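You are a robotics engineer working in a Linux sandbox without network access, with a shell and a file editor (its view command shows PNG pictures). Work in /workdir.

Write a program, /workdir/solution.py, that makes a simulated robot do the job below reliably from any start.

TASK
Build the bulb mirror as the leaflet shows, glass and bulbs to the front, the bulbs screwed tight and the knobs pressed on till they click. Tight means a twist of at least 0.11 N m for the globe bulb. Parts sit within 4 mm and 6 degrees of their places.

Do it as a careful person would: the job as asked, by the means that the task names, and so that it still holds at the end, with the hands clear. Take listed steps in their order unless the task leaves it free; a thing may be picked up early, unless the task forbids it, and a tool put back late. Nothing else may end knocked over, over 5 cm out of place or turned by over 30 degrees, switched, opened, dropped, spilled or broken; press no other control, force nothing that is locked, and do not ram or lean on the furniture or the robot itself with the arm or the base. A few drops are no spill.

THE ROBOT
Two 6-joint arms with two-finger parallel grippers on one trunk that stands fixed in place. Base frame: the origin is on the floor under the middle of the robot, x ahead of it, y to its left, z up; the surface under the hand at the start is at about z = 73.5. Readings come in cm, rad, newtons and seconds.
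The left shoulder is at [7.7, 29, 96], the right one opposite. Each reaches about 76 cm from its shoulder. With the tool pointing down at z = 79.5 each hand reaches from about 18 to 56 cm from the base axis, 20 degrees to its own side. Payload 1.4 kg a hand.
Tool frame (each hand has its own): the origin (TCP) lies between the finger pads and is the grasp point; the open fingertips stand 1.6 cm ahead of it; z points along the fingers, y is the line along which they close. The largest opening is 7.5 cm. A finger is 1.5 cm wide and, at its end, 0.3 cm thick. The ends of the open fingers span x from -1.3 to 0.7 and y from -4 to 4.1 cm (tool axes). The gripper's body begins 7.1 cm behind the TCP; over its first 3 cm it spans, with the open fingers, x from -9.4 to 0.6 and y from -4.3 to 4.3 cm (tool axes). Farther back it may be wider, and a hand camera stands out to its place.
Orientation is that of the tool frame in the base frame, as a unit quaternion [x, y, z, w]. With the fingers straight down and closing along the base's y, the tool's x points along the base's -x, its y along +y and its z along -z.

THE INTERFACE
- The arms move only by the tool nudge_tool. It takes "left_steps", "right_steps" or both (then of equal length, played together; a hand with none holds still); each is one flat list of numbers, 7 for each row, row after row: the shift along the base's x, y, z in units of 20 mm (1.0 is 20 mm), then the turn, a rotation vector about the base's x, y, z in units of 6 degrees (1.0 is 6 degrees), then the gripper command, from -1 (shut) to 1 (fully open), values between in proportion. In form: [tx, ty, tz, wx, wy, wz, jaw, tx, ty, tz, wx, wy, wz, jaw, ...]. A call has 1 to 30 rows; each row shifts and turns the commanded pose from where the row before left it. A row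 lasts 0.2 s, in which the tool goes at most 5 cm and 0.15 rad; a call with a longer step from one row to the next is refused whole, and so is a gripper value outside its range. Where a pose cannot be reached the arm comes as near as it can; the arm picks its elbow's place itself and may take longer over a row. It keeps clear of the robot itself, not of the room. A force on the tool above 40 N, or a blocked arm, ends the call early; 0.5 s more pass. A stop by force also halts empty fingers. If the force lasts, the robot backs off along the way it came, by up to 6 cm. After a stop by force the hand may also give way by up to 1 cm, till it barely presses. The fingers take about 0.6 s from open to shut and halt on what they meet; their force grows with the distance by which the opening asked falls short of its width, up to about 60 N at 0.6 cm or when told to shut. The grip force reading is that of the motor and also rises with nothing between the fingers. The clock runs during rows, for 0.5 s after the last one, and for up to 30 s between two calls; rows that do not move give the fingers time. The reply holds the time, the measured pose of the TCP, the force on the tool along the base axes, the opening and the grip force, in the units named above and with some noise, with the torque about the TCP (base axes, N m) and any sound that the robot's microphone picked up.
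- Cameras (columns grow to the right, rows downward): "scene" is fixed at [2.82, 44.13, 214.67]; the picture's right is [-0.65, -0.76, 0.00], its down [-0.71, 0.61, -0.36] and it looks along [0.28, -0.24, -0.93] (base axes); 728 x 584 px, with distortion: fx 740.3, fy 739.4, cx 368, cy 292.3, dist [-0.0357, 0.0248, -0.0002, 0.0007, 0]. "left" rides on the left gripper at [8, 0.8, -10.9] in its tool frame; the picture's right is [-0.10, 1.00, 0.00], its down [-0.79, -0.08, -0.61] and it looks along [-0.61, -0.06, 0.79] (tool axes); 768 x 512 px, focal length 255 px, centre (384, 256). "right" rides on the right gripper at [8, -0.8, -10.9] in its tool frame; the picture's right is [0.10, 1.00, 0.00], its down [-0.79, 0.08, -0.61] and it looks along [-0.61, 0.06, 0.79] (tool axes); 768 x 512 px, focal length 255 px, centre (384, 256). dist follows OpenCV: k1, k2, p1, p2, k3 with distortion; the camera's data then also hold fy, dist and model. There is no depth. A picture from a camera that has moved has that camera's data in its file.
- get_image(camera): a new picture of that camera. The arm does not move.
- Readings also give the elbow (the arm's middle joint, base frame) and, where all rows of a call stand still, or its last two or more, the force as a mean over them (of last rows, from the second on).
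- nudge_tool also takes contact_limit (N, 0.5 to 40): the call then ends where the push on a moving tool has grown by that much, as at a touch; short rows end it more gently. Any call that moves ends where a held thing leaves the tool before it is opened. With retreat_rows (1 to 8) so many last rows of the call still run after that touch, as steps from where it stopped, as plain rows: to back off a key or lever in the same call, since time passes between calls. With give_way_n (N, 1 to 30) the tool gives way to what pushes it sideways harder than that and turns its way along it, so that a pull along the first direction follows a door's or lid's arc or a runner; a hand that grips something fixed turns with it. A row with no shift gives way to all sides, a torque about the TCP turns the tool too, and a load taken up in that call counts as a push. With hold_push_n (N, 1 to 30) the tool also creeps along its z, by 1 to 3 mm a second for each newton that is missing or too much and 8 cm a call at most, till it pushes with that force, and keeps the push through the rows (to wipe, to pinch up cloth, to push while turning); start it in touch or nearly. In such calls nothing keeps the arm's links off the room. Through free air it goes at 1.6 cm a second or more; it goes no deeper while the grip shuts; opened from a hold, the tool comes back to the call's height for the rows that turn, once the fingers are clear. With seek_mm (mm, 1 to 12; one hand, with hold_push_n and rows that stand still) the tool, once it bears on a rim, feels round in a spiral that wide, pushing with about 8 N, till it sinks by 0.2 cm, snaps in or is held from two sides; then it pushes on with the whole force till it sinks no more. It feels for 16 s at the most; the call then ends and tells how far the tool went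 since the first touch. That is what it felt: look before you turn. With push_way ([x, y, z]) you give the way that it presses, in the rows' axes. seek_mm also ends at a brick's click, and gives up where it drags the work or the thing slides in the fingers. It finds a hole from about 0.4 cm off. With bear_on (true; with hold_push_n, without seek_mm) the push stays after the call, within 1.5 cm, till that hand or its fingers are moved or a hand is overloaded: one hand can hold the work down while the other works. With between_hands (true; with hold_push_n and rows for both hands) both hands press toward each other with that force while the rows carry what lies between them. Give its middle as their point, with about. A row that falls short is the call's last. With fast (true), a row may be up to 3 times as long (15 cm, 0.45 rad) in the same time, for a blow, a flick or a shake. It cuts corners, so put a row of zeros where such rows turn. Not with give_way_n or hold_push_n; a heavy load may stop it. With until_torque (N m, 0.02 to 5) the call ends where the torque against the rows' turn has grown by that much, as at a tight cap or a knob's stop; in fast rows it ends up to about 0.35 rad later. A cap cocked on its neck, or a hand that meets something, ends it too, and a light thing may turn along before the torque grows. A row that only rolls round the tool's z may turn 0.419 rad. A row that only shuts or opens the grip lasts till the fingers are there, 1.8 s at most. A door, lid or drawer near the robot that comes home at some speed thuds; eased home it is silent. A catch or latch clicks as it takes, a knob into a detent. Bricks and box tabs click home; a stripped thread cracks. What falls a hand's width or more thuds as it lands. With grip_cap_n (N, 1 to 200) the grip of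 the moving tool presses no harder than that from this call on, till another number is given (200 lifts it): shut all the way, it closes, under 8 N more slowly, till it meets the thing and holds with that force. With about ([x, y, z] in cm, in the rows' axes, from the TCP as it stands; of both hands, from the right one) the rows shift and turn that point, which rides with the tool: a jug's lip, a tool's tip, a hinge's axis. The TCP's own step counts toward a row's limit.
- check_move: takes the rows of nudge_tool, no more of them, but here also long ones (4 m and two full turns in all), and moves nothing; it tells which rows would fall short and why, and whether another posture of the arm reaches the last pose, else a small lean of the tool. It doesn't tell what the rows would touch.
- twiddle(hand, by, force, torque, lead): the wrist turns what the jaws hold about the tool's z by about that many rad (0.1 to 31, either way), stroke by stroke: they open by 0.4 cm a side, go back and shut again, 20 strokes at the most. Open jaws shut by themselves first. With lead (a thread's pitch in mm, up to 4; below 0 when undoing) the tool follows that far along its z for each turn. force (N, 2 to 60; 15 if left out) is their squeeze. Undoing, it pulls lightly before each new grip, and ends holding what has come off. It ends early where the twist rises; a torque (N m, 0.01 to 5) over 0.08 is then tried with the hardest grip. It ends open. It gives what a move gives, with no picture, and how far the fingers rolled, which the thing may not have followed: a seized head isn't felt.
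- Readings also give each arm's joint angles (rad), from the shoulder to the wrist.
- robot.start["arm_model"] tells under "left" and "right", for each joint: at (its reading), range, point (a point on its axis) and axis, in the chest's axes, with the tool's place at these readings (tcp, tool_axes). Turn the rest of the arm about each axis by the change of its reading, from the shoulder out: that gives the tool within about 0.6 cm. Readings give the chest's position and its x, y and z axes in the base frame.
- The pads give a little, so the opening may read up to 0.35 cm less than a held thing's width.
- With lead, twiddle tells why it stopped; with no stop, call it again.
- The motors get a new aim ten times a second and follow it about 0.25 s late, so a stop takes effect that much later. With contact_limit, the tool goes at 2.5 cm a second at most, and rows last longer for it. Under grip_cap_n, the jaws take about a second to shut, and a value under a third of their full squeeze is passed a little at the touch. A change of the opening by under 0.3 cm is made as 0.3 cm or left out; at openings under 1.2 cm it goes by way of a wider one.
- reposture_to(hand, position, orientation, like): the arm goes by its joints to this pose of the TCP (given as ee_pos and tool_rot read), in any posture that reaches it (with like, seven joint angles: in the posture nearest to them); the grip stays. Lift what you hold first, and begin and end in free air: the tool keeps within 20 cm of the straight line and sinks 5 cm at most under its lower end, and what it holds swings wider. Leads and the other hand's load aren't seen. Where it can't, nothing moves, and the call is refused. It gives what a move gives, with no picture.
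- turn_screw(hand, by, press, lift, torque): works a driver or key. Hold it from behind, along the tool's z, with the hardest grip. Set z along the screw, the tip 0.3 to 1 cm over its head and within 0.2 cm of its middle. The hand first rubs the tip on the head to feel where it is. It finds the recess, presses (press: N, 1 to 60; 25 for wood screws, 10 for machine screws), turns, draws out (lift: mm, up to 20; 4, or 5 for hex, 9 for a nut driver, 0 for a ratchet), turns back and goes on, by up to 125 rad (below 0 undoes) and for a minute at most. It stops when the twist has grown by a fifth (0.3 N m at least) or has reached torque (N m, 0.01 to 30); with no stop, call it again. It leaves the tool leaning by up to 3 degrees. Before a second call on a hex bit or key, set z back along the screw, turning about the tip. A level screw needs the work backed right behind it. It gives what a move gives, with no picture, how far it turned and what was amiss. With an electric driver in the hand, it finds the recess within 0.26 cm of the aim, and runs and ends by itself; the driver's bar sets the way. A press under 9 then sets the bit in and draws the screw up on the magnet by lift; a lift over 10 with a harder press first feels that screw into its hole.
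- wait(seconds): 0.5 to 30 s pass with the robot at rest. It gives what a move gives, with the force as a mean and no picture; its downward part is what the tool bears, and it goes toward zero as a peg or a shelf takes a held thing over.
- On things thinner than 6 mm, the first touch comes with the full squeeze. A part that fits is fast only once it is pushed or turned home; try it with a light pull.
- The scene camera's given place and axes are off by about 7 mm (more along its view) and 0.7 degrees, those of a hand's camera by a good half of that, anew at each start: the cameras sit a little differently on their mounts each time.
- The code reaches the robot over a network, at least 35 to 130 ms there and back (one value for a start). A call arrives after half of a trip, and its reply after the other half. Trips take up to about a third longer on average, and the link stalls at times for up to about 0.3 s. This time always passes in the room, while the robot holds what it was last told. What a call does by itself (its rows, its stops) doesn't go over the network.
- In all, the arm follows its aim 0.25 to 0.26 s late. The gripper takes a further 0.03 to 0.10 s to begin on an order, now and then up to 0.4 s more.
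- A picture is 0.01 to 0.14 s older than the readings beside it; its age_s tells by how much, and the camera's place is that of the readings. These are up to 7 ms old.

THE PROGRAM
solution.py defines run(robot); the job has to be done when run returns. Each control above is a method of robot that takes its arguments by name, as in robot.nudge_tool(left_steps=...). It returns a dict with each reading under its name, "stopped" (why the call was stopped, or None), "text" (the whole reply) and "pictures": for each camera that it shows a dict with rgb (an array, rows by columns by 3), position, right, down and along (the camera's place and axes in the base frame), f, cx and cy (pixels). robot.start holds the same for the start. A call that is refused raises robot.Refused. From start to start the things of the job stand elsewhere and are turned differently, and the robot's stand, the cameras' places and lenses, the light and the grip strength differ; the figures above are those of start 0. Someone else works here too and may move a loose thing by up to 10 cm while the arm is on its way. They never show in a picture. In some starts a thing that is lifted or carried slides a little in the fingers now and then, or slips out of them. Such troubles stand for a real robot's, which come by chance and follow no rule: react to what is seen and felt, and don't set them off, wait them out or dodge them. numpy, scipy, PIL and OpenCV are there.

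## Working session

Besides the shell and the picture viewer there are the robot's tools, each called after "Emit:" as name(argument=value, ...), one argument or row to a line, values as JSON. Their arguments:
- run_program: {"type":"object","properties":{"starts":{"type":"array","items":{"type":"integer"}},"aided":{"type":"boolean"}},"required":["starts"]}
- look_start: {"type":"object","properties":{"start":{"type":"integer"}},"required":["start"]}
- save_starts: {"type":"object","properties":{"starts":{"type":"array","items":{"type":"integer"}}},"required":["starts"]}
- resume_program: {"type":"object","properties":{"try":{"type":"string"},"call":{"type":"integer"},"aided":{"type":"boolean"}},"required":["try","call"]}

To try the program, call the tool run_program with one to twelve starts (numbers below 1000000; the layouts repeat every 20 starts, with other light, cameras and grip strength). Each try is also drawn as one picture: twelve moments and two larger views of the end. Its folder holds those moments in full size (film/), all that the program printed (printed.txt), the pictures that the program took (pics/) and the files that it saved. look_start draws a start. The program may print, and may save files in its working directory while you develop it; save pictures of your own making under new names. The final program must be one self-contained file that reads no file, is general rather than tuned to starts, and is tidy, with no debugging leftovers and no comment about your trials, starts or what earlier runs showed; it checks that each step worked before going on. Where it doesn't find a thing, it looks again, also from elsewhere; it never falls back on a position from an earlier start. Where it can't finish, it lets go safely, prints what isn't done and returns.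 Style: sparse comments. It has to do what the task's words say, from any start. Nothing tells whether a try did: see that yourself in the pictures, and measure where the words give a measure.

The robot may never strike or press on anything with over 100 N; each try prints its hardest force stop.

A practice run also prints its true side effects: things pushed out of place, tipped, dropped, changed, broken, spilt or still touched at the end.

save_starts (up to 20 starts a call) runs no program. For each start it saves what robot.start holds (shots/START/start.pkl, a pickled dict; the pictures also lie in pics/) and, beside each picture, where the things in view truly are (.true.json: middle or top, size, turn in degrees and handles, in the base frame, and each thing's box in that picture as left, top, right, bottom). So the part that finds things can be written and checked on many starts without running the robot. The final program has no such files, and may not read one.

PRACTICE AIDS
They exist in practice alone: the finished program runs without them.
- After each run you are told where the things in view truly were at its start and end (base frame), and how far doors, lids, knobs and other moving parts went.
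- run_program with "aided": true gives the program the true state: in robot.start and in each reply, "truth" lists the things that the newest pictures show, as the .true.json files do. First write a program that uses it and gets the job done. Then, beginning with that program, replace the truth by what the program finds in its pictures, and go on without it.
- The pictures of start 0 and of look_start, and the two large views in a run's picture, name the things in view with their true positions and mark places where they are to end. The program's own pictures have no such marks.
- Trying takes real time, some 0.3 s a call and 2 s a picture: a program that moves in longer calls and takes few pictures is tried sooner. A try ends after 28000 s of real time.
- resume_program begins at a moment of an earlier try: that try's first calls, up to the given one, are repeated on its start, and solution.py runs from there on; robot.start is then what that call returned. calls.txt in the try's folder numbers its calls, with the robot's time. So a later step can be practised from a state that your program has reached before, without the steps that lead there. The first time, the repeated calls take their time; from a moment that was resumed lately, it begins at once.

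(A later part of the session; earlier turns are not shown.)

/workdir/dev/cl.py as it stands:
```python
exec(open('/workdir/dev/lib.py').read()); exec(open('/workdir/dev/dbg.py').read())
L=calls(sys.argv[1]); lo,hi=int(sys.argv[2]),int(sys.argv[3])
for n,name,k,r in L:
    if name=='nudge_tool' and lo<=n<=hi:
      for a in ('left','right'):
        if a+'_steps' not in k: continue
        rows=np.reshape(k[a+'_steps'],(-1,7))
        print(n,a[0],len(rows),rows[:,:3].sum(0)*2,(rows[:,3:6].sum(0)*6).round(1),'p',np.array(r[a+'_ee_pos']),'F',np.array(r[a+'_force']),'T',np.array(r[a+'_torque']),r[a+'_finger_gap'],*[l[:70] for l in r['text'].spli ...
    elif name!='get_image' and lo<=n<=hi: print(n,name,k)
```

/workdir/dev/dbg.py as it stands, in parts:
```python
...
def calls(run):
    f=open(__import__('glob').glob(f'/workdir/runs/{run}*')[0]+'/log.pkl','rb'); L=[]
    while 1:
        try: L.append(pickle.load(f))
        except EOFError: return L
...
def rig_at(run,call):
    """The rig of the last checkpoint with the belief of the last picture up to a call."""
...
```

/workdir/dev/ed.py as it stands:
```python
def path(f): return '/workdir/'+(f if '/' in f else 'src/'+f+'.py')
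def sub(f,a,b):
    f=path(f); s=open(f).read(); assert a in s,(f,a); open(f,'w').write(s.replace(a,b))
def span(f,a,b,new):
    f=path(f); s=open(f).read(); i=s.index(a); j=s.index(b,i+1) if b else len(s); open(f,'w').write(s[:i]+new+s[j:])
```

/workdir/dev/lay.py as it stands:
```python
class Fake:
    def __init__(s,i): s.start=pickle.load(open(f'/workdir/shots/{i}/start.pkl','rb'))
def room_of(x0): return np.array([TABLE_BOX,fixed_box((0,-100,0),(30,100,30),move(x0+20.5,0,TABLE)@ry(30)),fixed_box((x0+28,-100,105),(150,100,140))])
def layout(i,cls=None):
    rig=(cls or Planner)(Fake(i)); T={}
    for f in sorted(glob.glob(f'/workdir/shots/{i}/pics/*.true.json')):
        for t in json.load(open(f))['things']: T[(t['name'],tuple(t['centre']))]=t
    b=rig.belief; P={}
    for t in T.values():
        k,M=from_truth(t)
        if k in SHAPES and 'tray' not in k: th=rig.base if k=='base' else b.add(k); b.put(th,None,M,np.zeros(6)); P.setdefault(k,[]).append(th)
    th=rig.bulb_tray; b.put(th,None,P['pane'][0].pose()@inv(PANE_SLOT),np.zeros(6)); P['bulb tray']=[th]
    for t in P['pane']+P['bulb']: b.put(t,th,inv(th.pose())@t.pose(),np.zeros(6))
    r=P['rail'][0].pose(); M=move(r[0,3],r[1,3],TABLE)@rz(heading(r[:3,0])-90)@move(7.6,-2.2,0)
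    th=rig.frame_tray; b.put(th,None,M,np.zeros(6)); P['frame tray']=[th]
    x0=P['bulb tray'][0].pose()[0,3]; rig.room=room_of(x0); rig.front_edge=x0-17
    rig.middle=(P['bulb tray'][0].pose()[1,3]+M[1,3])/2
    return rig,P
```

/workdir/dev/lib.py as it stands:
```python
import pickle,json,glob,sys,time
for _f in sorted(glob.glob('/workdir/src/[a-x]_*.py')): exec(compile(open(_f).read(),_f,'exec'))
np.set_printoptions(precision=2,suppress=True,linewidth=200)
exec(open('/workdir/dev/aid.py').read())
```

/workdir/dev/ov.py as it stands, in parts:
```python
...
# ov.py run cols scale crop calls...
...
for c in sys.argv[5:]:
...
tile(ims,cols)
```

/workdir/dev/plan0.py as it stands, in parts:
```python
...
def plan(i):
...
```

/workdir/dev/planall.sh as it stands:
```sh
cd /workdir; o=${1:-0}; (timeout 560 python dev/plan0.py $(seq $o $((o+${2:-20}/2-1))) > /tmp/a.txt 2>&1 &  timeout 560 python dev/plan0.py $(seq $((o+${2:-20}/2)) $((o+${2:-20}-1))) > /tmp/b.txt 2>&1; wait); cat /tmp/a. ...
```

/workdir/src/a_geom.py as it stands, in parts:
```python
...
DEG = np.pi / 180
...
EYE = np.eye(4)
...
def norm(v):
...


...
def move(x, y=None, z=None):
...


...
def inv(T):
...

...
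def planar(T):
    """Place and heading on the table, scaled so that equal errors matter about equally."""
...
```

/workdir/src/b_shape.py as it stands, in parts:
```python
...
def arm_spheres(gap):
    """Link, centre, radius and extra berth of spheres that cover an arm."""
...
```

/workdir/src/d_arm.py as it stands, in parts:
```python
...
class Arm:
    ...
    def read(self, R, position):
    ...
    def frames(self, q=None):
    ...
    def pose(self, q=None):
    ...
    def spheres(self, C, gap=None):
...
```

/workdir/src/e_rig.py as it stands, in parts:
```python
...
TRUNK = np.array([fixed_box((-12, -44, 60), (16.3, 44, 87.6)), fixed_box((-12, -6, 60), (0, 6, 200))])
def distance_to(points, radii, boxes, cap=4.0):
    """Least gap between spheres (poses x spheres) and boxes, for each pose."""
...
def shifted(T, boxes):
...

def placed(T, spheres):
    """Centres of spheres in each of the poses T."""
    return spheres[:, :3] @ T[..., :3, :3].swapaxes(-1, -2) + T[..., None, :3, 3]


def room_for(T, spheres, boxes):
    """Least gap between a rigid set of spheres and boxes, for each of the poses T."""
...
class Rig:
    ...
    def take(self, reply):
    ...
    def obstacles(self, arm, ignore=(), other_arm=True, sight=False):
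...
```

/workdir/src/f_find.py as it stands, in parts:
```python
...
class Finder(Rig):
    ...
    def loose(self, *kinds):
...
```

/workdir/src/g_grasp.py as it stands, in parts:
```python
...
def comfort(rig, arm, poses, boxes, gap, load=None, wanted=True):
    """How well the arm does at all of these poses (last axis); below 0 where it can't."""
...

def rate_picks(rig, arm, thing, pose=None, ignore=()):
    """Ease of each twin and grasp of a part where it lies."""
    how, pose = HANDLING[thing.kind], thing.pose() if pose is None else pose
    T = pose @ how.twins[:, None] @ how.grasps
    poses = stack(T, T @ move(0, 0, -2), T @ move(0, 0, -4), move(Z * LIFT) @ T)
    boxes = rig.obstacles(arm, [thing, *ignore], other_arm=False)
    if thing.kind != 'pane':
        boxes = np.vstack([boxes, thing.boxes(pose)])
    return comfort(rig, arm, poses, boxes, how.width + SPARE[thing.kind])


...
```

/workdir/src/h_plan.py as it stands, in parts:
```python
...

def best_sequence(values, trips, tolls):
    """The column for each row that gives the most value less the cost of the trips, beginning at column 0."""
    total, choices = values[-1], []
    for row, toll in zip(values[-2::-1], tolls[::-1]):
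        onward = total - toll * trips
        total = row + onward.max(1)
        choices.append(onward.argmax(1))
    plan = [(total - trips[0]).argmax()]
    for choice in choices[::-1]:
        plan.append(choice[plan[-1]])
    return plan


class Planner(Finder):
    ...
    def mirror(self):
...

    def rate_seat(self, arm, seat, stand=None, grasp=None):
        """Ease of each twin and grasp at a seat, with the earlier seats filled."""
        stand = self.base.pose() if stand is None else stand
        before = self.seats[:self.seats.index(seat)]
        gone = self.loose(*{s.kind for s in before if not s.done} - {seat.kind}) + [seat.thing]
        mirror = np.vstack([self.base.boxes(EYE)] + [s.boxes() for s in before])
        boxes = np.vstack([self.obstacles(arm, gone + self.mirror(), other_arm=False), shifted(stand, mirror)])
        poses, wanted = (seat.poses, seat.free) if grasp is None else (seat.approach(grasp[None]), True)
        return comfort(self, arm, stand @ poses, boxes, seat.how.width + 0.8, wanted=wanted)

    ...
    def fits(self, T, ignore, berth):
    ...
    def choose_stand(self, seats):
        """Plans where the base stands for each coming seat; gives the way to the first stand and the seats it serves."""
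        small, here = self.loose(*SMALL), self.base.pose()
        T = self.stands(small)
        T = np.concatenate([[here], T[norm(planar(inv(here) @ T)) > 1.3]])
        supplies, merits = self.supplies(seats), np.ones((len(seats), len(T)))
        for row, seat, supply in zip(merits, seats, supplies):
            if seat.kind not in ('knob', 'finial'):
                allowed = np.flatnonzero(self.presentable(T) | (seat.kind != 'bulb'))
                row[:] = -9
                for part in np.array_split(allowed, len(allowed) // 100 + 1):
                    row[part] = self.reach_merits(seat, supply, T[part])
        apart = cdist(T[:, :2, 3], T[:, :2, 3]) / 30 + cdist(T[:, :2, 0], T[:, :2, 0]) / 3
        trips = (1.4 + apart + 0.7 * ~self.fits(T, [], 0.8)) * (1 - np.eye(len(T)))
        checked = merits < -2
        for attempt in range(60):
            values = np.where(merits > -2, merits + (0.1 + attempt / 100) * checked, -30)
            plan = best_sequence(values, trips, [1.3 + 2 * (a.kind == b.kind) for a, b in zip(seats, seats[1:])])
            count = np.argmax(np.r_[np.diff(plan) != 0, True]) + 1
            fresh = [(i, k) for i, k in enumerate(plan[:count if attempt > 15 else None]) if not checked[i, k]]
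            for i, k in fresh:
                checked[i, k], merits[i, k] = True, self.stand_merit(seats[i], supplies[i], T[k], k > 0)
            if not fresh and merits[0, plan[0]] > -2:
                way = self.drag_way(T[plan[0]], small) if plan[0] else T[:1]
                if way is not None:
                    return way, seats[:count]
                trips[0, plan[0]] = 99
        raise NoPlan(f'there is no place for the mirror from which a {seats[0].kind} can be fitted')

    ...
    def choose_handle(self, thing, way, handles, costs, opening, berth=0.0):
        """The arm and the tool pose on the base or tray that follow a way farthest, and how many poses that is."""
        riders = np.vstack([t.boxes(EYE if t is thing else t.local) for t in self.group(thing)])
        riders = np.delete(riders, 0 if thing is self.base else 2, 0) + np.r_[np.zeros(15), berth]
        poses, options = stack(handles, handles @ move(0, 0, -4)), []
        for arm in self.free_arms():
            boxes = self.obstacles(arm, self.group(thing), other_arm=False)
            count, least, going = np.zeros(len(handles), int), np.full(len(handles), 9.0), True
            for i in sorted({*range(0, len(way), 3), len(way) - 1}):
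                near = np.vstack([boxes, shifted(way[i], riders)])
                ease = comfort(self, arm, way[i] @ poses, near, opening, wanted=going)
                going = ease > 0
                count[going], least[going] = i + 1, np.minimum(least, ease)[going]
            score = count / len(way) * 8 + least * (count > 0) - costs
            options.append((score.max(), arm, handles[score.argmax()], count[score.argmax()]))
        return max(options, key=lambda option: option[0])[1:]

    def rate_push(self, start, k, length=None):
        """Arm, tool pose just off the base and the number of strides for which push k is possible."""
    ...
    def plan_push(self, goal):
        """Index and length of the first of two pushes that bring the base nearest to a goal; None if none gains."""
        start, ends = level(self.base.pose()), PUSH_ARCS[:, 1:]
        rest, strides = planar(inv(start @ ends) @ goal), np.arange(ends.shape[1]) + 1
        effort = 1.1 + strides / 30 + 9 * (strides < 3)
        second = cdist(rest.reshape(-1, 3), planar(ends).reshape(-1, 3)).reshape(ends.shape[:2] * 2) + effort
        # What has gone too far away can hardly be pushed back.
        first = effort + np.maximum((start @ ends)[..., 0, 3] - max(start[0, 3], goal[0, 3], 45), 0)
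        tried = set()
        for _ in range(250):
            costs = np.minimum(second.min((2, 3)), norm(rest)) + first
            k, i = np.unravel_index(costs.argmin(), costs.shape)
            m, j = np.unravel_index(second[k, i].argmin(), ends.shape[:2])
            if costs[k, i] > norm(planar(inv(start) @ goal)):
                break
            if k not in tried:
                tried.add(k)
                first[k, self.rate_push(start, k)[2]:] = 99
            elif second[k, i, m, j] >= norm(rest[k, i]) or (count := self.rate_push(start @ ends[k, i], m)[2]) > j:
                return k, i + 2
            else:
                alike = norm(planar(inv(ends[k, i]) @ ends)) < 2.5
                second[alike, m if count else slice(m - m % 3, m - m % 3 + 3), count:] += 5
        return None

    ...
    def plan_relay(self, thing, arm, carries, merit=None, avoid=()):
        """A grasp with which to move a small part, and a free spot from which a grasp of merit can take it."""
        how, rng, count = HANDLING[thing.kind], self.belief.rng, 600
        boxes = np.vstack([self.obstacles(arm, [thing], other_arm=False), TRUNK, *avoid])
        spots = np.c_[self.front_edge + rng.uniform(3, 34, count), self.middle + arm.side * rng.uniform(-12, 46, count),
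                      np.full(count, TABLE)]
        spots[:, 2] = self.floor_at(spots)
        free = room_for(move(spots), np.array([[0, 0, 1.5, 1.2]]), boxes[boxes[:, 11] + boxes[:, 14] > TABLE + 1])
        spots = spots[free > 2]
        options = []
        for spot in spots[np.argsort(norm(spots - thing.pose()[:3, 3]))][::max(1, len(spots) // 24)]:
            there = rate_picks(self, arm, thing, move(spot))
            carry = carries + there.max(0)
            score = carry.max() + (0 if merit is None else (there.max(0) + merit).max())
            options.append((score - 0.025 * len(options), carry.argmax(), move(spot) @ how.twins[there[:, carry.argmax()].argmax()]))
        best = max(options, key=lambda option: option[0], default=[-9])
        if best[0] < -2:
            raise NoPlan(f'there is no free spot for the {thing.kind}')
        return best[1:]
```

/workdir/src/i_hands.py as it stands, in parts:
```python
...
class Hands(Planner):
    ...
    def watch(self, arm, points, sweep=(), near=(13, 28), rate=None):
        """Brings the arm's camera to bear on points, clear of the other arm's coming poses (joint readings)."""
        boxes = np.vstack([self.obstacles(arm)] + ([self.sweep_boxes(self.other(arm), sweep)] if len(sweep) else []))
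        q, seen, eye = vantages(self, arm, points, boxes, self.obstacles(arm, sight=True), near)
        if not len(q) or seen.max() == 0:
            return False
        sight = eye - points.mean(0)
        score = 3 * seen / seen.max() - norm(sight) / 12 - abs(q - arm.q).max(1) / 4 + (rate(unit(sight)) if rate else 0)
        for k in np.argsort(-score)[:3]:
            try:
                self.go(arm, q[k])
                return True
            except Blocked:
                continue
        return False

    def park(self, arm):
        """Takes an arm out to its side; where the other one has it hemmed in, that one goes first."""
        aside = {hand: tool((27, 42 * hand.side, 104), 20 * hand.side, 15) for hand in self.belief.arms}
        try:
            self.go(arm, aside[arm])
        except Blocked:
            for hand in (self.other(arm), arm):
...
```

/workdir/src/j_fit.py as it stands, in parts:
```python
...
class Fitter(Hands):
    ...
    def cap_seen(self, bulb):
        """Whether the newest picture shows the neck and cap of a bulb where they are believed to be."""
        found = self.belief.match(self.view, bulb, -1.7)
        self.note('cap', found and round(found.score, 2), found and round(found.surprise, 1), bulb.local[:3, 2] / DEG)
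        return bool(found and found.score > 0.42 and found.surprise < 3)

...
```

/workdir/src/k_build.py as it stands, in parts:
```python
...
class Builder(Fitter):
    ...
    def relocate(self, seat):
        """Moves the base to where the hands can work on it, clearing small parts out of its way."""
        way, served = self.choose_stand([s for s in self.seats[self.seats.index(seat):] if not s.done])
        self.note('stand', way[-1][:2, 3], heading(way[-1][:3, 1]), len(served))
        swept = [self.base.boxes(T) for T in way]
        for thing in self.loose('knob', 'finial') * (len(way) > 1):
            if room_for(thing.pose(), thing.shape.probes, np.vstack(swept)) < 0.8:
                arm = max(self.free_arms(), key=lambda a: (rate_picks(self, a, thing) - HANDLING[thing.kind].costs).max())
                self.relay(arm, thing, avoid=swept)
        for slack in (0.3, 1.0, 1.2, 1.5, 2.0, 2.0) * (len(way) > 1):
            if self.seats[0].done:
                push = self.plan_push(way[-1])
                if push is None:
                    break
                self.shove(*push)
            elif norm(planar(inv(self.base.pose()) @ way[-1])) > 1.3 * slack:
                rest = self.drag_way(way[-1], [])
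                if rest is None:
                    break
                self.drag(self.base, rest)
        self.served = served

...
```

```bash
cd /workdir; cat > dev/t.py <<'E'
exec(open('/workdir/dev/ed.py').read())
sub('g_grasp',"def rate_picks(rig, arm, thing, pose=None, ignore=()):","def rate_picks(rig, arm, thing, pose=None, ignore=(), avoid=()):")
sub('g_grasp',"""    boxes = rig.obstacles(arm, [thing, *ignore], other_arm=False)
    if thing.kind != 'pane':
        boxes = np.vstack([boxes, thing.boxes(pose)])
    return comfort(rig, arm, poses, boxes,""","""    boxes = [rig.obstacles(arm, [thing, *ignore], other_arm=False), *avoid] + [thing.boxes(pose)] * (thing.kind != 'pane')
    return comfort(rig, arm, poses, np.vstack(boxes),""")
sub('h_plan',"there = rate_picks(self, arm, thing, move(spot))","there = rate_picks(self, arm, thing, move(spot), avoid=avoid[-1:])")
sub('h_plan',"""        mirror = np.vstack([self.base.boxes(EYE)] + [s.boxes() for s in before])
        boxes = np.vstack([self.obstacles(arm, gone + self.mirror(), other_arm=False), shifted(stand, mirror)])
""","""        boxes = np.vstack([self.obstacles(arm, gone + self.mirror(), other_arm=False), self.mirror_boxes(stand, before)])
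""")
sub('h_plan',"""    def rate_seat(""","""    def mirror_boxes(self, stand, filled):
        return shifted(stand, np.vstack([self.base.boxes(EYE)] + [seat.boxes() for seat in filled]))

    def rate_seat(""")
sub('k_build',"""        swept = [self.base.boxes(T) for T in way]
        for thing in self.loose('knob', 'finial') * (len(way) > 1):
            if room_for(thing.pose(), thing.shape.probes, np.vstack(swept)) < 0.8:
""","""        swept = [self.base.boxes(T) for T in way] + [padded(self.mirror_boxes(way[-1], self.seats[:4]), 1.5)]
        for thing in self.loose('knob', 'finial') * (len(way) > 1):
            later = max(rate_picks(self, arm, thing, None, self.mirror(), swept[-1:]).max() for arm in self.belief.arms)
            if later < 0 or room_for(thing.pose(), thing.shape.probes, np.vstack(swept[:-1])) < 0.8:
""")
sub('e_rig',"def placed(","""def padded(boxes, berth):
    return boxes + np.r_[np.zeros(15), berth]


def placed(""")
sub('h_plan',"riders = np.delete(riders, 0 if thing is self.base else 2, 0) + np.r_[np.zeros(15), berth]","riders = padded(np.delete(riders, 0 if thing is self.base else 2, 0), berth)")
sub('h_plan',"""            elif second[k, i, m, j] >= norm(rest[k, i]) or (count := self.rate_push(start @ ends[k, i], m)[2]) > j:
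                return k, i + 2
            else:
                alike = norm(planar(inv(ends[k, i]) @ ends)) < 2.5
                second[alike, m if count else slice(m - m % 3, m - m % 3 + 3), count:] += 5
""","""                continue
            if second[k, i, m, j] >= norm(rest[k, i]):
                return k, i + 2
            count = min(self.rate_push(move(beyond, 0, 0) @ start @ ends[k, i], m)[2] for beyond in (0, 1.3))
            if count > j:
                return k, i + 2
            alike = norm(planar(inv(ends[k, i]) @ ends)) < 2.5
            second[alike, m if count else slice(m - m % 3, m - m % 3 + 3), count:] += 5
""")
sub('h_plan',"""        apart = cdist(T[:, :2, 3], T[:, :2, 3]) / 30 + cdist(T[:, :2, 0], T[:, :2, 0]) / 3
        trips = (1.4 + apart + 0.7 * ~self.fits(T, [], 0.8)) * (1 - np.eye(len(T)))
""","""        turns = cdist(T[:, :2, 0], T[:, :2, 0]) * np.r_[1.2 if self.seats[0].done else 0.3, np.full(len(T) - 1, 1.2)][:, None]
        trips = (1.2 + cdist(T[:, :2, 3], T[:, :2, 3]) / 30 + turns + 0.7 * ~self.fits(T, [], 0.8)) * (1 - np.eye(len(T)))
""")
E
python dev/t.py; sh dev/planall.sh 20 60; cut -c1-150 /tmp/a.txt | head -20
```

```text
60
26 10s OK (53,-3|-79) STAND(43,-8|-60)x6 dr15/15 trayl13/13 poL poL trayr19/19 paR trayr19/19 raL trayl13/13 fiR fiL STAND(59,-4|-20)x8 pr17(51,-1|-46) pr17(60,-3|-25) knR knR STAND(61,-2|-10)x6 pr4(60,-2|-19) pr4(61,-3|-13) buR75 buR120 buR150 buR150 buR150 buR150
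33 16s OK (42,-4|120) STAND(37,-7|-50)x3 relay dl61/63 dr4/4 STAND(39,-7|-50)x3 dr5/5 poL poL trayr5/5 paR STAND(49,-1|-10)x11 pr16(44,2|-40) pr17(49,-1|-10) raL fiR fiL knL relay knR buR105 buR105 buR150 buR120 buR150 buR150
34 16s OK (36,-4|3) STAND(36,-4|3)x2 poL poL STAND(30,-3|-10)x1 pr10(30,-3|-5) paR STAND(46,-5|-10)x11 pr4(31,-0|-7) pr11(37,-2|-24) pl16(47,-5|-7) raL fiR fiL knL relay knR buR120 buR90 buR150 buR90 buR150 buR135
54 12s OK (36,-4|3) STAND(36,-4|3)x2 poL poL STAND(30,-3|-10)x1 pr10(31,-2|-8) paR STAND(46,-5|-10)x11 pr9(35,-4|-19) pr17(46,-5|-5) raL fiR fiL knL relay knR buR105 buR75 buR105 buR90 buR150 buR135
74 11s OK (36,-4|3) STAND(36,-4|3)x2 poL poL STAND(30,-3|-10)x1 pr10(31,-3|-9) paR STAND(46,-5|-10)x11 pr22(45,-5|-10) raL fiR fiL knL relay knR buR90 buR90 buR150 buR90 buR150 buR135
20 11s OK (46,19|-81) STAND(47,16|30)x14 dl37/41 dl5/5 trayl12/12 poL poL hand paL raL trayl12/12 fiL fiL knL knL buR105 buR135 buR150 buR120 buR150 b
21 11s OK (35,12|114) STAND(44,11|20)x8 relay dl36/36 poL poL hand paL raL fiL fiL knL relay knL STAND(44,11|19)x6 buR75 buR120 buR105 buL150 buR150 b
22 6s OK (42,6|82) STAND(47,10|30)x14 dl20/20 poL poL hand paL raL fiR fiL knL knR buR90 buR135 buR135 buR135 buR150 buR150
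23 14s OK (34,1|-32) STAND(41,5|30)x3 relay dl24/24 poL poL hand paL STAND(49,1|0)x11 relay pl7(43,1|26) pl16(49,1|1) raL fiR fiL knL relay knR buR135
24 10s OK (35,15|-94) STAND(41,4|-40)x3 dl21/21 poL poL paR STAND(49,4|0)x11 pl7(43,7|-34) pl19(48,4|3) raL fiL fiL knL relay knL buR150 buR105 buR120
25 10s OK (38,-2|-4) STAND(41,-5|-40)x3 dr14/14 poL poL paR STAND(47,-3|-10)x11 pr6(44,-1|-36) pr15(47,-3|-3) raL fiR fiL knL relay knR buR135 buR75 b
26 10s OK (53,-3|-79) STAND(43,-8|-60)x6 dr15/15 trayl13/13 poL poL trayr19/19 paR trayr19/19 raL trayl13/13 fiR fiL STAND(59,-4|-20)x8 pr17(51,-1|-46
27 9s OK (52,9|-94) STAND(46,14|30)x3 dl43/46 dl4/4 trayl13/13 poL poL trayr13/13 hand paL trayr13/13 STAND(52,14|30)x11 relay pl7(49,17|39) pl7(51,13
28 9s OK (50,1|-3) STAND(39,-2|-50)x3 dr27/27 trayl13/13 poL poL trayr19/19 paR trayr19/19 STAND(61,2|0)x11 pr15(47,3|-34) pr26(60,3|3) raL trayl13/13
29 10s OK (46,12|14) STAND(46,13|30)x3 dl7/7 trayl6/6 poL poL trayr7/7 hand paL trayr7/7 STAND(52,15|30)x11 pl9(50,15|33) raL fiL fiL knL knL buR120 b
30 9s OK (36,-3|-114) STAND(40,-0|-50)x3 dr24/24 poL poL paR STAND(48,2|0)x11 pr12(34,3|-28) pr20(46,3|-1) raL fiR fiL knL relay knL buR90 buR90 buR90
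31 10s OK (35,8|-134) STAND(40,6|-30)x3 dl39/39 poL poL paR STAND(48,8|0)x11 pr5(43,9|-31) pl18(48,8|3) raL fiR fiL knL relay knL buR105 buR120 buR150
32 10s OK (42,5|-116) STAND(43,4|-50)x3 dl25/25 poL poL trayr5/5 paR STAND(49,8|10)x11 pr12(39,8|-41) pr14(42,8|-16) pl16(49,8|10) raL fiL fiL knL rel
33 16s OK (42,-4|120) STAND(37,-7|-50)x3 relay dl61/63 dr4/4 STAND(39,-7|-50)x3 dr5/5 poL poL trayr5/5 paR STAND(49,-1|-10)x11 pr16(44,2|-40) pr17(49,
34 16s OK (36,-4|3) STAND(36,-4|3)x2 poL poL STAND(30,-3|-10)x1 pr10(30,-3|-5) paR STAND(46,-5|-10)x11 pr4(31,-0|-7) pr11(37,-2|-24) pl16(47,-5|-7) ra
35 9s OK (45,4|142) STAND(40,-1|-50)x3 dl62/62 poL poL trayr14/14 paR trayr13/13 STAND(58,5|0)x11 pl20(50,7|-41) pl23(58,2|1) pr4(58,5|2) raL fiR fiL 
36 10s OK (35,2|-19) STAND(40,-2|-40)x3 dr9/9 poL poL paR STAND(48,2|0)x11 pr10(36,2|-28) pr21(47,1|-2) raL fiR fiL knL relay knR buR120 buR105 buR150
37 11s OK (36,-1|68) STAND(36,-0|0)x3 dl27/27 poL poL paR STAND(48,2|0)x11 pl15(47,2|10) pl6(48,3|1) raL fiR fiL knL relay knR buR120 buR105 buR135 bu
38 9s OK (56,18|-14) STAND(45,17|40)x3 relay dl21/21 trayl19/19 poL poL trayr19/19 hand paL trayr19/19 STAND(51,17|30)x11 pl7(48,20|34) pl5(50,17|28) 
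39 10s OK (35,12|72) STAND(44,11|20)x14 dl20/20 poL poL hand paL raL fiL fiL relay knL relay knL buL75 buR135 buR120 buR120 buR150 buR150
```

```bash
cd /workdir; cat > dev/t.py <<'E'
exec(open('/workdir/dev/ed.py').read())
sub('h_plan',"""        turns = cdist(T[:, :2, 0], T[:, :2, 0]) * np.r_[1.2 if self.seats[0].done else 0.3, np.full(len(T) - 1, 1.2)][:, None]
        trips = (1.2 + cdist(T[:, :2, 3], T[:, :2, 3]) / 30 + turns + 0.7 * ~self.fits(T, [], 0.8)) * (1 - np.eye(len(T)))
""","""        trips = 1.2 + cdist(T[:, :2, 3], T[:, :2, 3]) / 30 + 1.2 * cdist(T[:, :2, 0], T[:, :2, 0])
        first = trips[0] * (1.3 if self.seats[0].done else 0.35)
        trips, first = (costs + 0.7 * ~self.fits(T, [], 0.8) for costs in (trips, first))
        np.fill_diagonal(trips, 0)
        first[0] = 0
""")
sub('h_plan',"plan = best_sequence(values, trips, [","plan = best_sequence(values, first, trips, [")
sub('h_plan',"trips[0, plan[0]] = 99","first[plan[0]] = 99")
sub('h_plan',"def best_sequence(values, trips, tolls):","def best_sequence(values, first, trips, tolls):")
sub('h_plan',"less the cost of the trips, beginning at column 0.","less the costs of the first trip and the later ones.")
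sub('h_plan',"(total - trips[0]).argmax()","(total - first).argmax()")
sub('j_fit',"found.score > 0.42 and","found.score > 0.38 and")
E
python dev/t.py; timeout 100 python dev/plan0.py 34 | cut -c1-200; grep "^   !" runs/026_start32/printed.txt | cut -c1-330; python dev/cl.py 026_start32 232 242 | cut -c1-170;  sed -n '/SEAT 6/,/SEAT 8/p' runs/026_start32/printed.txt | cut -c1-170 | grep -v "^near\|^seen"
```

```text
34 14s OK (36,-4|3) STAND(38,-5|-30)x3 dr13/13 poL poL paR STAND(46,-5|-10)x11 pr16(45,-6|-2) pl4(46,-5|-9) raL fiR fiL knL relay knR buR105 buR75 buR150 buR90 buR150 buR135
   !238  the left forearm leant on something, up to 6 N
   !239  the left forearm leant on something, up to 9 N
   !398 stopped in row 3 (left hand): the force on the tool passed its limit at 40 N (the readings 
   !416  heard: snap
   !448 stopped in row 4 (left hand): the held thing left the tool; the commanded pose is now the  
   !620 stopped in row 4 (right hand): the torque grew by the amount asked; the commanded pose is  
   !625 stopped in row 4 (right hand): the torque grew by the amount asked; the commanded pose is  
   !696 stopped in row 22 (right hand): the torque grew by the amount asked; the commanded pose is 
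   !701 stopped in row 6 (right hand): the torque grew by the amount asked; the commanded pose is  
   !765 stopped in row 20 (right hand): the torque grew by the amount asked; the commanded pose is 
   !770 stopped in row 5 (right hand): the torque grew by the amount asked; the commanded pose is  
   !845 stopped in row 3 (right hand): the torque grew by the amount asked; the commanded pose is  
   !850 stopped in row 4 (right hand): the torque grew by the amount asked; the commanded pose is  
   !918 stopped in row 8 (right hand): the torque grew by the amount asked; the commanded pose is  
   !923 stopped in row 22 (right hand): the torque grew by the amount asked; the commanded pose is 
   !928 stopped in row 7 (right hand): the torque grew by the amount asked; the commanded pose is  
232 l 15 [-20.84   6.6  -10.88] [  1.   10.  -18.7] p [27.08  8.96 80.8 ] F [ 0.1 -0.1  0.8] T [-0.02  0.02  0.05] 0.0 
234 l 6 [ 0.29 -0.19 -1.82] [-0.   0.2 -0.2] p [27.35  8.82 78.96] F [-1.5  0.   1.7] T [0.02 0.   0.04] 0.0 
236 l 7 [ 0.61 -0.39 -2.27] [-0.  -0.   0.5] p [27.96  8.38 76.62] F [-0.5  0.7  1. ] T [0.07 0.   0.03] 0.0 
237 l 2 [-0.06  0.13  0.18] [-0.2 -0.1  0.1] p [27.92  8.43 76.65] F [ 0.7 -0.7 -1. ] T [ 0.   -0.02  0.  ] 0.0 
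238 l 9 [ 2.54 -2.51 -0.03] [1.3 0.5 8.1] p [28.88  7.29 76.36] F [-5.3  5.   3.3] T [-0.03  0.01 -0.13] 0.0 
239 l 11 [ 3.9  -4.48  0.22] [-3.5 -2.9  7.6] p [31.03  4.07 76.06] F [-9.   4.9  5.4] T [-0.12 -0.03 -0.23] 0.0 
240 l 11 [ 4.54 -3.41  0.31] [-3.5 -3.4  8. ] p [35.36  0.1  76.  ] F [-8.4  4.6  1.3] T [ 0.    0.09 -0.02] 0.0 
241 l 10 [ 3.23 -1.25  0.59] [0.7 0.5 8. ] p [39.07 -2.35 76.93] F [-8.6  2.1  1.6] T [-0.02  0.16  0.01] 0.0 
242 l 11 [ 2.79 -0.16 -0.33] [1.6 2.2 8.2] p [41.78 -3.07 76.78] F [-9.8  0.1  1.5] T [0.   0.19 0.01] 0.0 
SEAT 6 knob left
  look 373 l kn0.82/2/2 bu0.64/1/1 kn0.83/1/0 bu0.48/1/1 bu0.70/0/0 bu0.76/1/1 bu0.72/1/0 bu0.65/0/0
  look 375 l bu0.51/2/1 kn0.66/3/0 kn0.79/1/0 bu0.58/3/0 bu0.70/0/0 bu0.65/1/1 bu0.71/1/0
grasp knob 376 [-0.   -0.02  0.03] [ 0.17 -0.38  0.18]
  look 379 l bu0.63/1/2 kn0.91/0/0 bu0.56/2/1 bu0.72/0/0 bu0.73/0/1 bu0.84/1/0 bu0.81/0/0 kn0.79/1/2
checkpoint fetched 379 t 645.6
  look 381 l kn0.87/0/1 po0.63/2/2 ba0.57/3/1 pa0.95/0/1 fr0.81/1/1 po0.65/1/0 bu0.33/0/1
  look 384 r ba0.72/1/2 kn0.83/2/2 fr0.90/1/0
  look 386 l ba0.54/2/1 po0.58/1/0 kn0.83/0/0 po0.66/1/0 pa0.95/0/1 fr0.80/0/1 bu0.40/1/1
  look 387 r ba0.70/1/0 kn0.82/0/1 fr0.90/1/0
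checkpoint lined up 388 t 663.9
press 389 d [-0.04 -0.06  0.91] [-0.1  0.4 -0.1] sd [0.4 0.4 0.3] F [-1.21 -1.67  2.3 ] gap 2.35 1.8
press 390 d [0.07 0.03 0.79] [0.3 0.2 0. ] sd [0.5 0.5 0.4] F [-0.53 -1.82  4.2 ] gap 2.35 3.7
press 391 d [-0.02  0.3   0.65] [1.1 0.4 0.4] sd [0.5 0.5 0.4] F [-2.09 -5.86  9.91] gap 2.35 9.4
press 392 d [0.22 0.09 0.29] [ 0.7 -0.1 -0.5] sd [0.6 0.5 0.5] F [-3.08 -3.07  7.  ] gap 2.35 6.5
press 393 d [0.12 0.09 0.11] [ 0.6 -0.2 -0.5] sd [0.6 0.5 0.5] F [-4.24 -4.96  7.41] gap 2.35 6.9
press 394 d [0.03 0.14 0.01] [ 0.5 -0.2  0. ] sd [0.6 0.6 0.5] F [-7.15 -9.5  16.91] gap 2.35 16.4
press 395 d [ 0.    0.15 -0.07] [ 0.7 -0.6  0.7] sd [0.6 0.6 0.5] F [ -6.13 -12.61  19.42] gap 2.35 18.9
press 396 d [-0.02  0.14 -0.2 ] [ 0.7 -0.1  0.6] sd [0.7 0.6 0.5] F [ -7.49 -17.1   27.83] gap 2.35 27.3
press 397 d [-0.08  0.1  -0.39] [0.6 0.2 0.5] sd [0.7 0.6 0.6] F [ -9.77 -18.52  30.33] gap 2.38 29.8
   !398 stopped in row 3 (left hand): the force on the tool passed its limit at 40 N (the readings 
press 398 d [-0.06  0.18 -0.14] [1.  0.4 0.6] sd [0.7 0.6 0.6] F [ -4.8  -10.46  16.92] gap 2.35 16.4
pressed 399 d [-0.09  0.21 -0.11] [1.  0.4 0.7] sd [0.7 0.6 0.6] F [ -5.45 -10.62  15.92] gap 2.35
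  look 401 l fr0.79/1/2 ba0.55/1/2 po0.68/1/1 pa0.95/0/1 kn0.90/2/2 bu0.31/1/1 po0.68/1/0
  look 403 l ba0.54/1/2 po0.69/1/0 pa0.96/0/1 kn0.89/1/1 fr0.83/0/1 po0.69/1/0 bu0.39/1/1
  look 406 r ra0.82/1/2 ba0.65/1/1 po0.69/1/2 pa0.90/1/1 po0.75/1/0 kn0.97/1/1 fr0.83/1/0
  look 408 l ba0.51/3/1 po0.67/1/0 kn0.84/0/1 po0.73/1/0 pa0.94/0/1 fr0.78/0/1 bu0.46/1/1
  look 409 r ba0.68/1/0 ra0.77/0/0 po0.72/1/0 po0.69/1/0 pa0.91/0/1 fr0.80/1/0 kn0.96/1/0
checkpoint lined up 410 t 690.4
press 411 d [ 0.05 -0.14  1.07] [ 0.1 -0.1  0.1] sd [0.4 0.4 0.3] F [-1.3  -0.73  0.3 ] gap 2.35 -1.0
press 412 d [ 0.04 -0.03  0.72] [0.  0.2 0.3] sd [0.5 0.4 0.4] F [-1.1  -2.52  0.5 ] gap 2.35 -0.8
press 413 d [ 0.   -0.02  0.41] [0.1 0.1 0.3] sd [0.5 0.5 0.5] F [ 0.03 -0.31  1.4 ] gap 2.35 0.1
press 414 d [0.07 0.01 0.13] [ 0.2 -0.2  0.4] sd [0.6 0.5 0.5] F [-0.41 -2.16  3.6 ] gap 2.35 2.3
press 415 d [0.01 0.06 0.03] [ 0.5 -0.   0.6] sd [0.6 0.5 0.5] F [-3.91 -7.9  11.31] gap 2.35 10.0
   !416  heard: snap
press 416 d [ 0.02  0.09 -0.15] [ 0.4 -0.2  0.4] sd [0.6 0.6 0.5] F [ -5.16 -13.25  15.82] gap 2.38 14.5
pressed 417 d [-0.18  0.17 -0.12] [ 0.6 -0.1  0.6] sd [0.6 0.6 0.6] F [-1.51 -4.26  5.41] gap 2.35
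  look 420 l fr0.76/1/2 ba0.66/2/2 po0.77/1/0 pa0.90/1/1 bu0.62/1/1 po0.69/1/0 kn0.88/1/2
left 420 d [-0.02  0.01  0.06] [-0. -0.  0.] sd [0.3 0.4 0.3] F [ 1.18  0.64 -1.  ] gap 3.38
checkpoint done 420 t 701.3
SEAT 7 knob left
  look 424 l kn0.91/2/2 bu0.63/1/1 bu0.75/1/1 bu0.71/1/0 bu0.75/1/0 bu0.72/1/0 bu0.70/0/0
  look 426 l bu0.59/1/1 kn0.92/1/1 bu0.63/1/1 bu0.56/1/0 bu0.78/1/0 bu0.74/1/0 bu0.94/0/0
grasp knob 427 [0.06 0.08 0.03] [ 0.17 -0.4   0.19]
TROUBLE 430 Lost('the knob is not where it was') clasp < seize < pick < relay < fetch < fill < <lambda>
  look 433 r bu0.59/1/2 bu0.71/0/0 bu0.81/0/0 bu0.94/1/0 kn0.13/0/0 bu0.83/1/0 bu0.95/1/0 ra0.82/2/1 po0.66/1/0 ba0.79/3/0 pa0.65/0/0
  look 435 r bu0.71/2/2 bu0.80/2/0 bu0.92/1/0 bu0.76/1/0 bu0.63/1/0 bu0.73/1/0 bu0.76/1/0 kn0.14/0/1 ra0.66/1/0 ba0.81/1/0 kn0.78/1/0 po0.58/1/0
SEAT 7 knob left
  look 439 l kn0.92/1/2 bu0.81/2/2 bu0.73/0/0 bu0.80/0/0 bu0.70/0/0 bu0.68/1/0 bu0.67/0/0
  look 441 l bu0.68/1/1 kn0.88/1/1 bu0.78/1/1 bu0.74/0/0 bu0.81/1/0 bu0.66/0/0 bu0.71/1/0
grasp knob 442 [-0.08 -0.04  0.06] [ 0.27 -0.26 -0.09]
  look 445 l bu0.71/1/2 bu0.92/1/1 bu0.78/1/0 bu0.66/0/0 bu0.69/2/0 bu0.67/0/0 kn0.86/1/2
  look 447 l kn0.89/1/0 bu0.67/0/1 ba0.69/1/1 bu0.50/1/0 bu0.79/1/0 bu0.73/0/0 bu0.89/0/0
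   !448 stopped in row 4 (left hand): the held thing left the tool; the commanded pose is now the  
TROUBLE 448 Lost('the knob has slipped from the fingers') send < follow < step < put_down < relay < fetch < fill < <lambda>
  look 451 r bu0.69/1/2 bu0.89/1/0 bu0.93/0/0 bu0.82/0/0 bu0.73/0/0 bu0.84/1/0 bu0.71/0/0 ra0.64/2/1 ba0.93/1/0 kn0.83/1/0 pa0.88/0/0 po0.68/1/0
  look 453 r bu0.66/2/2 bu0.92/1/0 bu0.94/0/0 bu0.92/1/0 ra0.78/1/1 bu0.87/0/0 bu0.83/0/0 po0.65/1/0 bu0.68/1/0 ba0.87/1/0 pa0.84/0/1
  look 455 r bu0.69/1/1 bu0.95/0/0 bu0.80/0/0 bu0.89/1/0 bu0.73/0/0 bu0.78/1/0 ra0.71/2/1 po0.65/1/0 ba0.88/1/0 kn0.87/0/0 pa0.87/0/0 po0.76/0/0
  look 457 l ba0.93/1/2 bu0.83/1/0 bu0.74/1/0 bu0.54/1/0 bu0.77/0/0 bu0.75/0/0 bu0.71/0/0 bu0.57/0/0
  look 459 l ra0.76/1/2 kn0.87/0/0 ba0.85/1/0 po0.70/1/0 pa0.84/0/0 po0.60/1/0 bu0.58/0/0 bu0.54/1/0
  look 461 l kn0.92/1/2 ba0.77/1/1 fr0.88/1/1 pa0.86/1/1
  look 463 r bu0.89/1/1 bu0.94/0/0 bu0.96/0/0 ra0.80/2/1 po0.73/1/0 ba0.93/1/0 kn0.87/0/0 pa0.90/0/0 po0.81/0/0
  look 465 l ra0.62/1/2 po0.70/1/0 fr0.85/1/1 ba0.62/2/0
  look 467 l fr0.76/2/2 po0.49/2/1 ba0.78/1/0
  look 469 r bu0.49/2/2 ba0.50/5/1
  look 471 l fr0.82/1/1 fi0.72/1/1 ra0.55/1/1 po0.58/1/0 ba0.71/0/0
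  look 473 r bu0.96/2/2 bu0.61/1/1 bu0.69/1/0 bu0.86/1/0 ba0.83/1/0 bu0.72/0/0 po0.74/1/0 bu0.61/0/0 fr0.86/1/0
TROUBLE 473 Failed('the knob cannot be found') recover
  look 475 r bu0.77/2/1 bu0.93/1/0 bu0.90/1/0 bu0.91/0/0 bu0.75/0/0 bu0.89/0/0 po0.58/0/0 ba0.92/0/0 kn0.88/1/0 pa0.94/0/0
  look 477 r bu0.61/1/1 bu0.93/1/0 bu0.94/1/0 bu0.79/0/0 bu0.95/1/0 bu0.61/0/0 ba0.71/0/1 fr0.87/0/0
  look 479 r bu0.62/2/2 bu0.93/1/0 bu0.88/0/0 bu0.93/1/0 bu0.86/0/0 bu0.77/0/0 bu0.79/0/0 po0.63/2/1 ba0.81/1/0
  look 481 r bu0.65/1/1 bu0.94/0/0 bu0.90/1/0 bu0.77/1/0 bu0.84/1/0 bu0.68/1/0 po0.52/0/0 ba0.83/2/0 pa0.89/1/1
  look 483 r ra0.77/1/2 bu0.94/2/1 bu0.73/1/0 bu0.79/1/0 bu0.78/1/0 ba0.80/1/0 po0.73/1/0 fr0.87/0/0
  look 485 r bu0.81/0/1 bu0.91/1/0 ra0.74/1/1 po0.67/1/0 ba0.83/0/0 kn0.90/0/0 fi0.84/2/1 pa0.75/0/0 po0.68/0/0
  look 487 r bu0.57/2/2 bu0.70/5/1 bu0.52/2/0 bu0.47/2/0 po0.64/2/1 ba0.79/3/0
  look 489 r bu0.71/2/2 bu0.91/1/0 bu0.93/0/0 bu0.91/0/0 bu0.79/1/0 bu0.69/0/0
  look 491 r bu0.92/2/2 bu0.76/0/0 bu0.83/1/0 bu0.67/0/0 bu0.67/0/0 bu0.63/1/0 bu0.74/0/0
  look 493 r bu0.60/2/2 bu0.73/3/0 bu0.86/2/0 bu0.69/2/0 po0.71/1/1 ba0.81/3/0 kn0.88/1/0 pa0.86/1/0 po0.75/1/0
  look 495 l fr0.91/1/2 kn0.77/2/1 ba0.82/1/0 pa0.92/0/1 bu0.81/1/0 po0.50/0/0 bu0.78/1/0 bu0.58/2/0 bu0.77/0/0 bu0.63/0/0 bu0.71/0/0 bu0.72/0/0
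  look 497 l ra0.75/1/3 po0.73/2/1 kn0.84/1/0 ba0.69/3/0 fr0.93/1/0 pa0.50/0/0 po0.63/0/0
TROUBLE 497 Missing('a knob is missing') fill < <lambda>
checkpoint done 497 t 839.8
SEAT 8 bulb right
```

```bash
cd /workdir; cat > dev/t2.py <<'E'
exec(open('/workdir/dev/lib.py').read()); exec(open('/workdir/dev/dbg.py').read()); exec(open('/workdir/dev/common.py').read())
s=rig_at('026_start32',236); L={x[0]:x[3] for x in calls('026_start32')}
for n in (237,238,239,240):
    s.take(L[n]); a=s.left; c,r,be=a.spheres(a.frames()); link=arm_spheres(0)[:,0]
    out=[]
    for name,boxes in [('trunk',TRUNK),('right',s.right.boxes())]+[(t.kind,t.boxes()) for t in s.belief.things if t.known and t.kind in('post','pane','rail','bulb','base')]:
        d=np.array([distance_to(c[None,i:i+1],r[i:i+1],boxes,9)[0] for i in range(1,len(c))]); i=d.argmin()+1
        if d.min()<5: out.append(f'{name} {d.min():.1f} link{link[i]:.0f} {c[i].round(0)}')
    print(n,a.q/DEG,out)
print(arm_spheres(0)[:16])
E
python dev/t2.py;  python dev/cl.py 026_start32 427 448 | cut -c1-150; python dev/ov.py 026_start32 2 1 - 235 447 451 453
```

```text
237 [ 52.21  19.73 139.01   5.7   89.79 -71.26] ['trunk 1.9 link6 [20.  6. 84.]', 'base 0.8 link6 [29. 10. 75.]', 'pane 4.9 link3 [26.  4. 94.]', 'post 2.8 link3 [26.  4. 94.]']
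238 [ 52.3   26.09 127.99  15.92  90.93 -63.73] ['trunk 3.9 link6 [22.  4. 84.]', 'base -0.7 link6 [29.  7. 76.]', 'pane 2.3 link3 [28.  1. 93.]', 'post -0.7 link3 [28.  1. 93.]']
239 [ 52.78  33.92 114.95  22.16  92.18 -55.33] ['base -1.4 link6 [31.  4. 75.]', 'pane 1.0 link6 [33.  4. 85.]', 'post -1.5 link6 [31.  1. 84.]']
240 [ 51.57  41.16 102.27  22.67  93.9  -48.47] ['base -1.6 link6 [36.  2. 75.]', 'pane -0.9 link6 [34.  1. 84.]', 'post -3.0 link6 [34.  1. 84.]']
[[  1.    0.    0.    0.    4.3   1.2]
 [  1.    0.    0.    7.    4.3   1.2]
 [  1.    0.    0.   14.    4.3   1.2]
 [  1.    0.    0.   20.    4.3   1.2]
 [  1.    0.    0.   26.4   4.3   1.2]
 [  2.    2.    0.    6.    3.5   1.2]
 [  2.    8.    0.    6.    3.5   1.2]
 [  2.   14.    0.    6.    3.5   1.2]
 [  2.   19.    0.    6.    3.5   1.2]
 [  2.   24.5   0.    5.    3.6   1.2]
 [  3.    3.    0.    2.    3.6   1. ]
 [  3.    7.4   0.    5.5   3.9   1. ]
 [  4.    0.    0.    0.    3.6   1. ]
 [  4.    3.5   0.    0.    3.2   1. ]
 [  6.   -4.4   0.  -11.    3.3   0.6]
 [  6.    8.9   0.  -12.4   2.3   0.6]]
427 l 7 [ 0.6  -1.44 -1.9 ] [ 0.1 -1.   0.7] p [ 24.83 -27.69  78.99] F [-0.4  2.8  0.9] T [ 0.    0.01 -0.02] 3.38 
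428 l 1 [0. 0. 0.] [0. 0. 0.] p [ 24.91 -27.98  79.11] F [-1.5  3.2  0.2] T [0.   0.01 0.02] 0.0 {'grip_cap_n': 55}
429 l 1 [0. 0. 0.] [0. 0. 0.] p [ 24.97 -27.97  79.13] F [-0.3  0.3  0.5] T [-0.03  0.02  0.02] 3.3 
430 l 7 [-0.71  2.19  3.08] [-0.5  0.3 -0.8] p [ 24.12 -25.45  81.47] F [ 0.4 -1.9  0.1] T [0.01 0.02 0.01] 3.3 
431 r 1 [0. 0. 0.] [0. 0. 0.] p [ 27.35 -42.91 104.12] F [-0.6  1.1 -1.7] T [0.   0.   0.06] 1.2 
432 r 22 [ 14.84  21.76 -12.8 ] [-31.9  15.1 121.3] p [ 41.81 -21.16  91.42] F [-0.5  0.   0.7] T [-0.01  0.01 -0.06] 1.2 
434 r 21 [-9.15 -4.49 -2.51] [ 44.3  48.4 -94.9] p [ 32.89 -25.84  88.71] F [-1.6  0.3  1. ] T [-0.04 -0.04  0.02] 1.2 
436 l 1 [0. 0. 0.] [0. 0. 0.] p [ 24.14 -25.46  81.57] F [ 0.5 -1.6  0.3] T [0.01 0.03 0.03] 3.3 
437 r 12 [ -5.84 -17.37  15.3 ] [-45.1 -15.7 -30.8] p [ 27.26 -43.   104.08] F [-0.6  0.6 -1.6] T [ 0.   -0.06  0.04] 1.2 
438 l 8 [ 1.03  3.84 -0.01] [ 11.4  -1.4 -28.3] p [ 25.51 -21.99  82.26] F [-2.   2.4  0.8] T [-0.03 -0.01  0.06] 3.3 
440 l 6 [-0.54 -1.28 -1.41] [-1.1  0.4  0.3] p [ 24.91 -22.78  80.6 ] F [-1.5  2.4  0.8] T [ 0.03  0.02 -0.01] 3.3 
442 l 7 [-0.56 -1.39 -1.95] [-0.3  0.3 -0.3] p [ 24.34 -24.31  78.72] F [ 0.6 -0.7  1.9] T [ 0.03 -0.02 -0.01] 3.3 
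443 l 1 [0. 0. 0.] [0. 0. 0.] p [ 24.37 -24.45  78.81] F [-1.2  2.4  2.7] T [ 0.01 -0.05  0.  ] 2.05 {'grip_cap_n': 55}
444 l 8 [-0.02  0.32  4.44] [ 0.4  0.  -0.2] p [ 24.43 -24.12  82.53] F [-1.1 -1.3 -0.8] T [-0.02 -0.07 -0.01] 2.0 
446 l 12 [ 1.48 18.9  -2.11] [-0.2 -1.3 15.4] p [25.5  -5.15 80.73] F [ 1.5 -1.9 -1.9] T [-0.02  0.    0.  ] 2.0 
448 l 6 [ 0.    0.26 -2.19] [0.4 0.1 0.4] p [25.52 -4.89 79.12] F [-0.2  0.4  0.8] T [-0.04  0.02 -0.04] 0.0 stopped in row 4 (left hand): the held th
```

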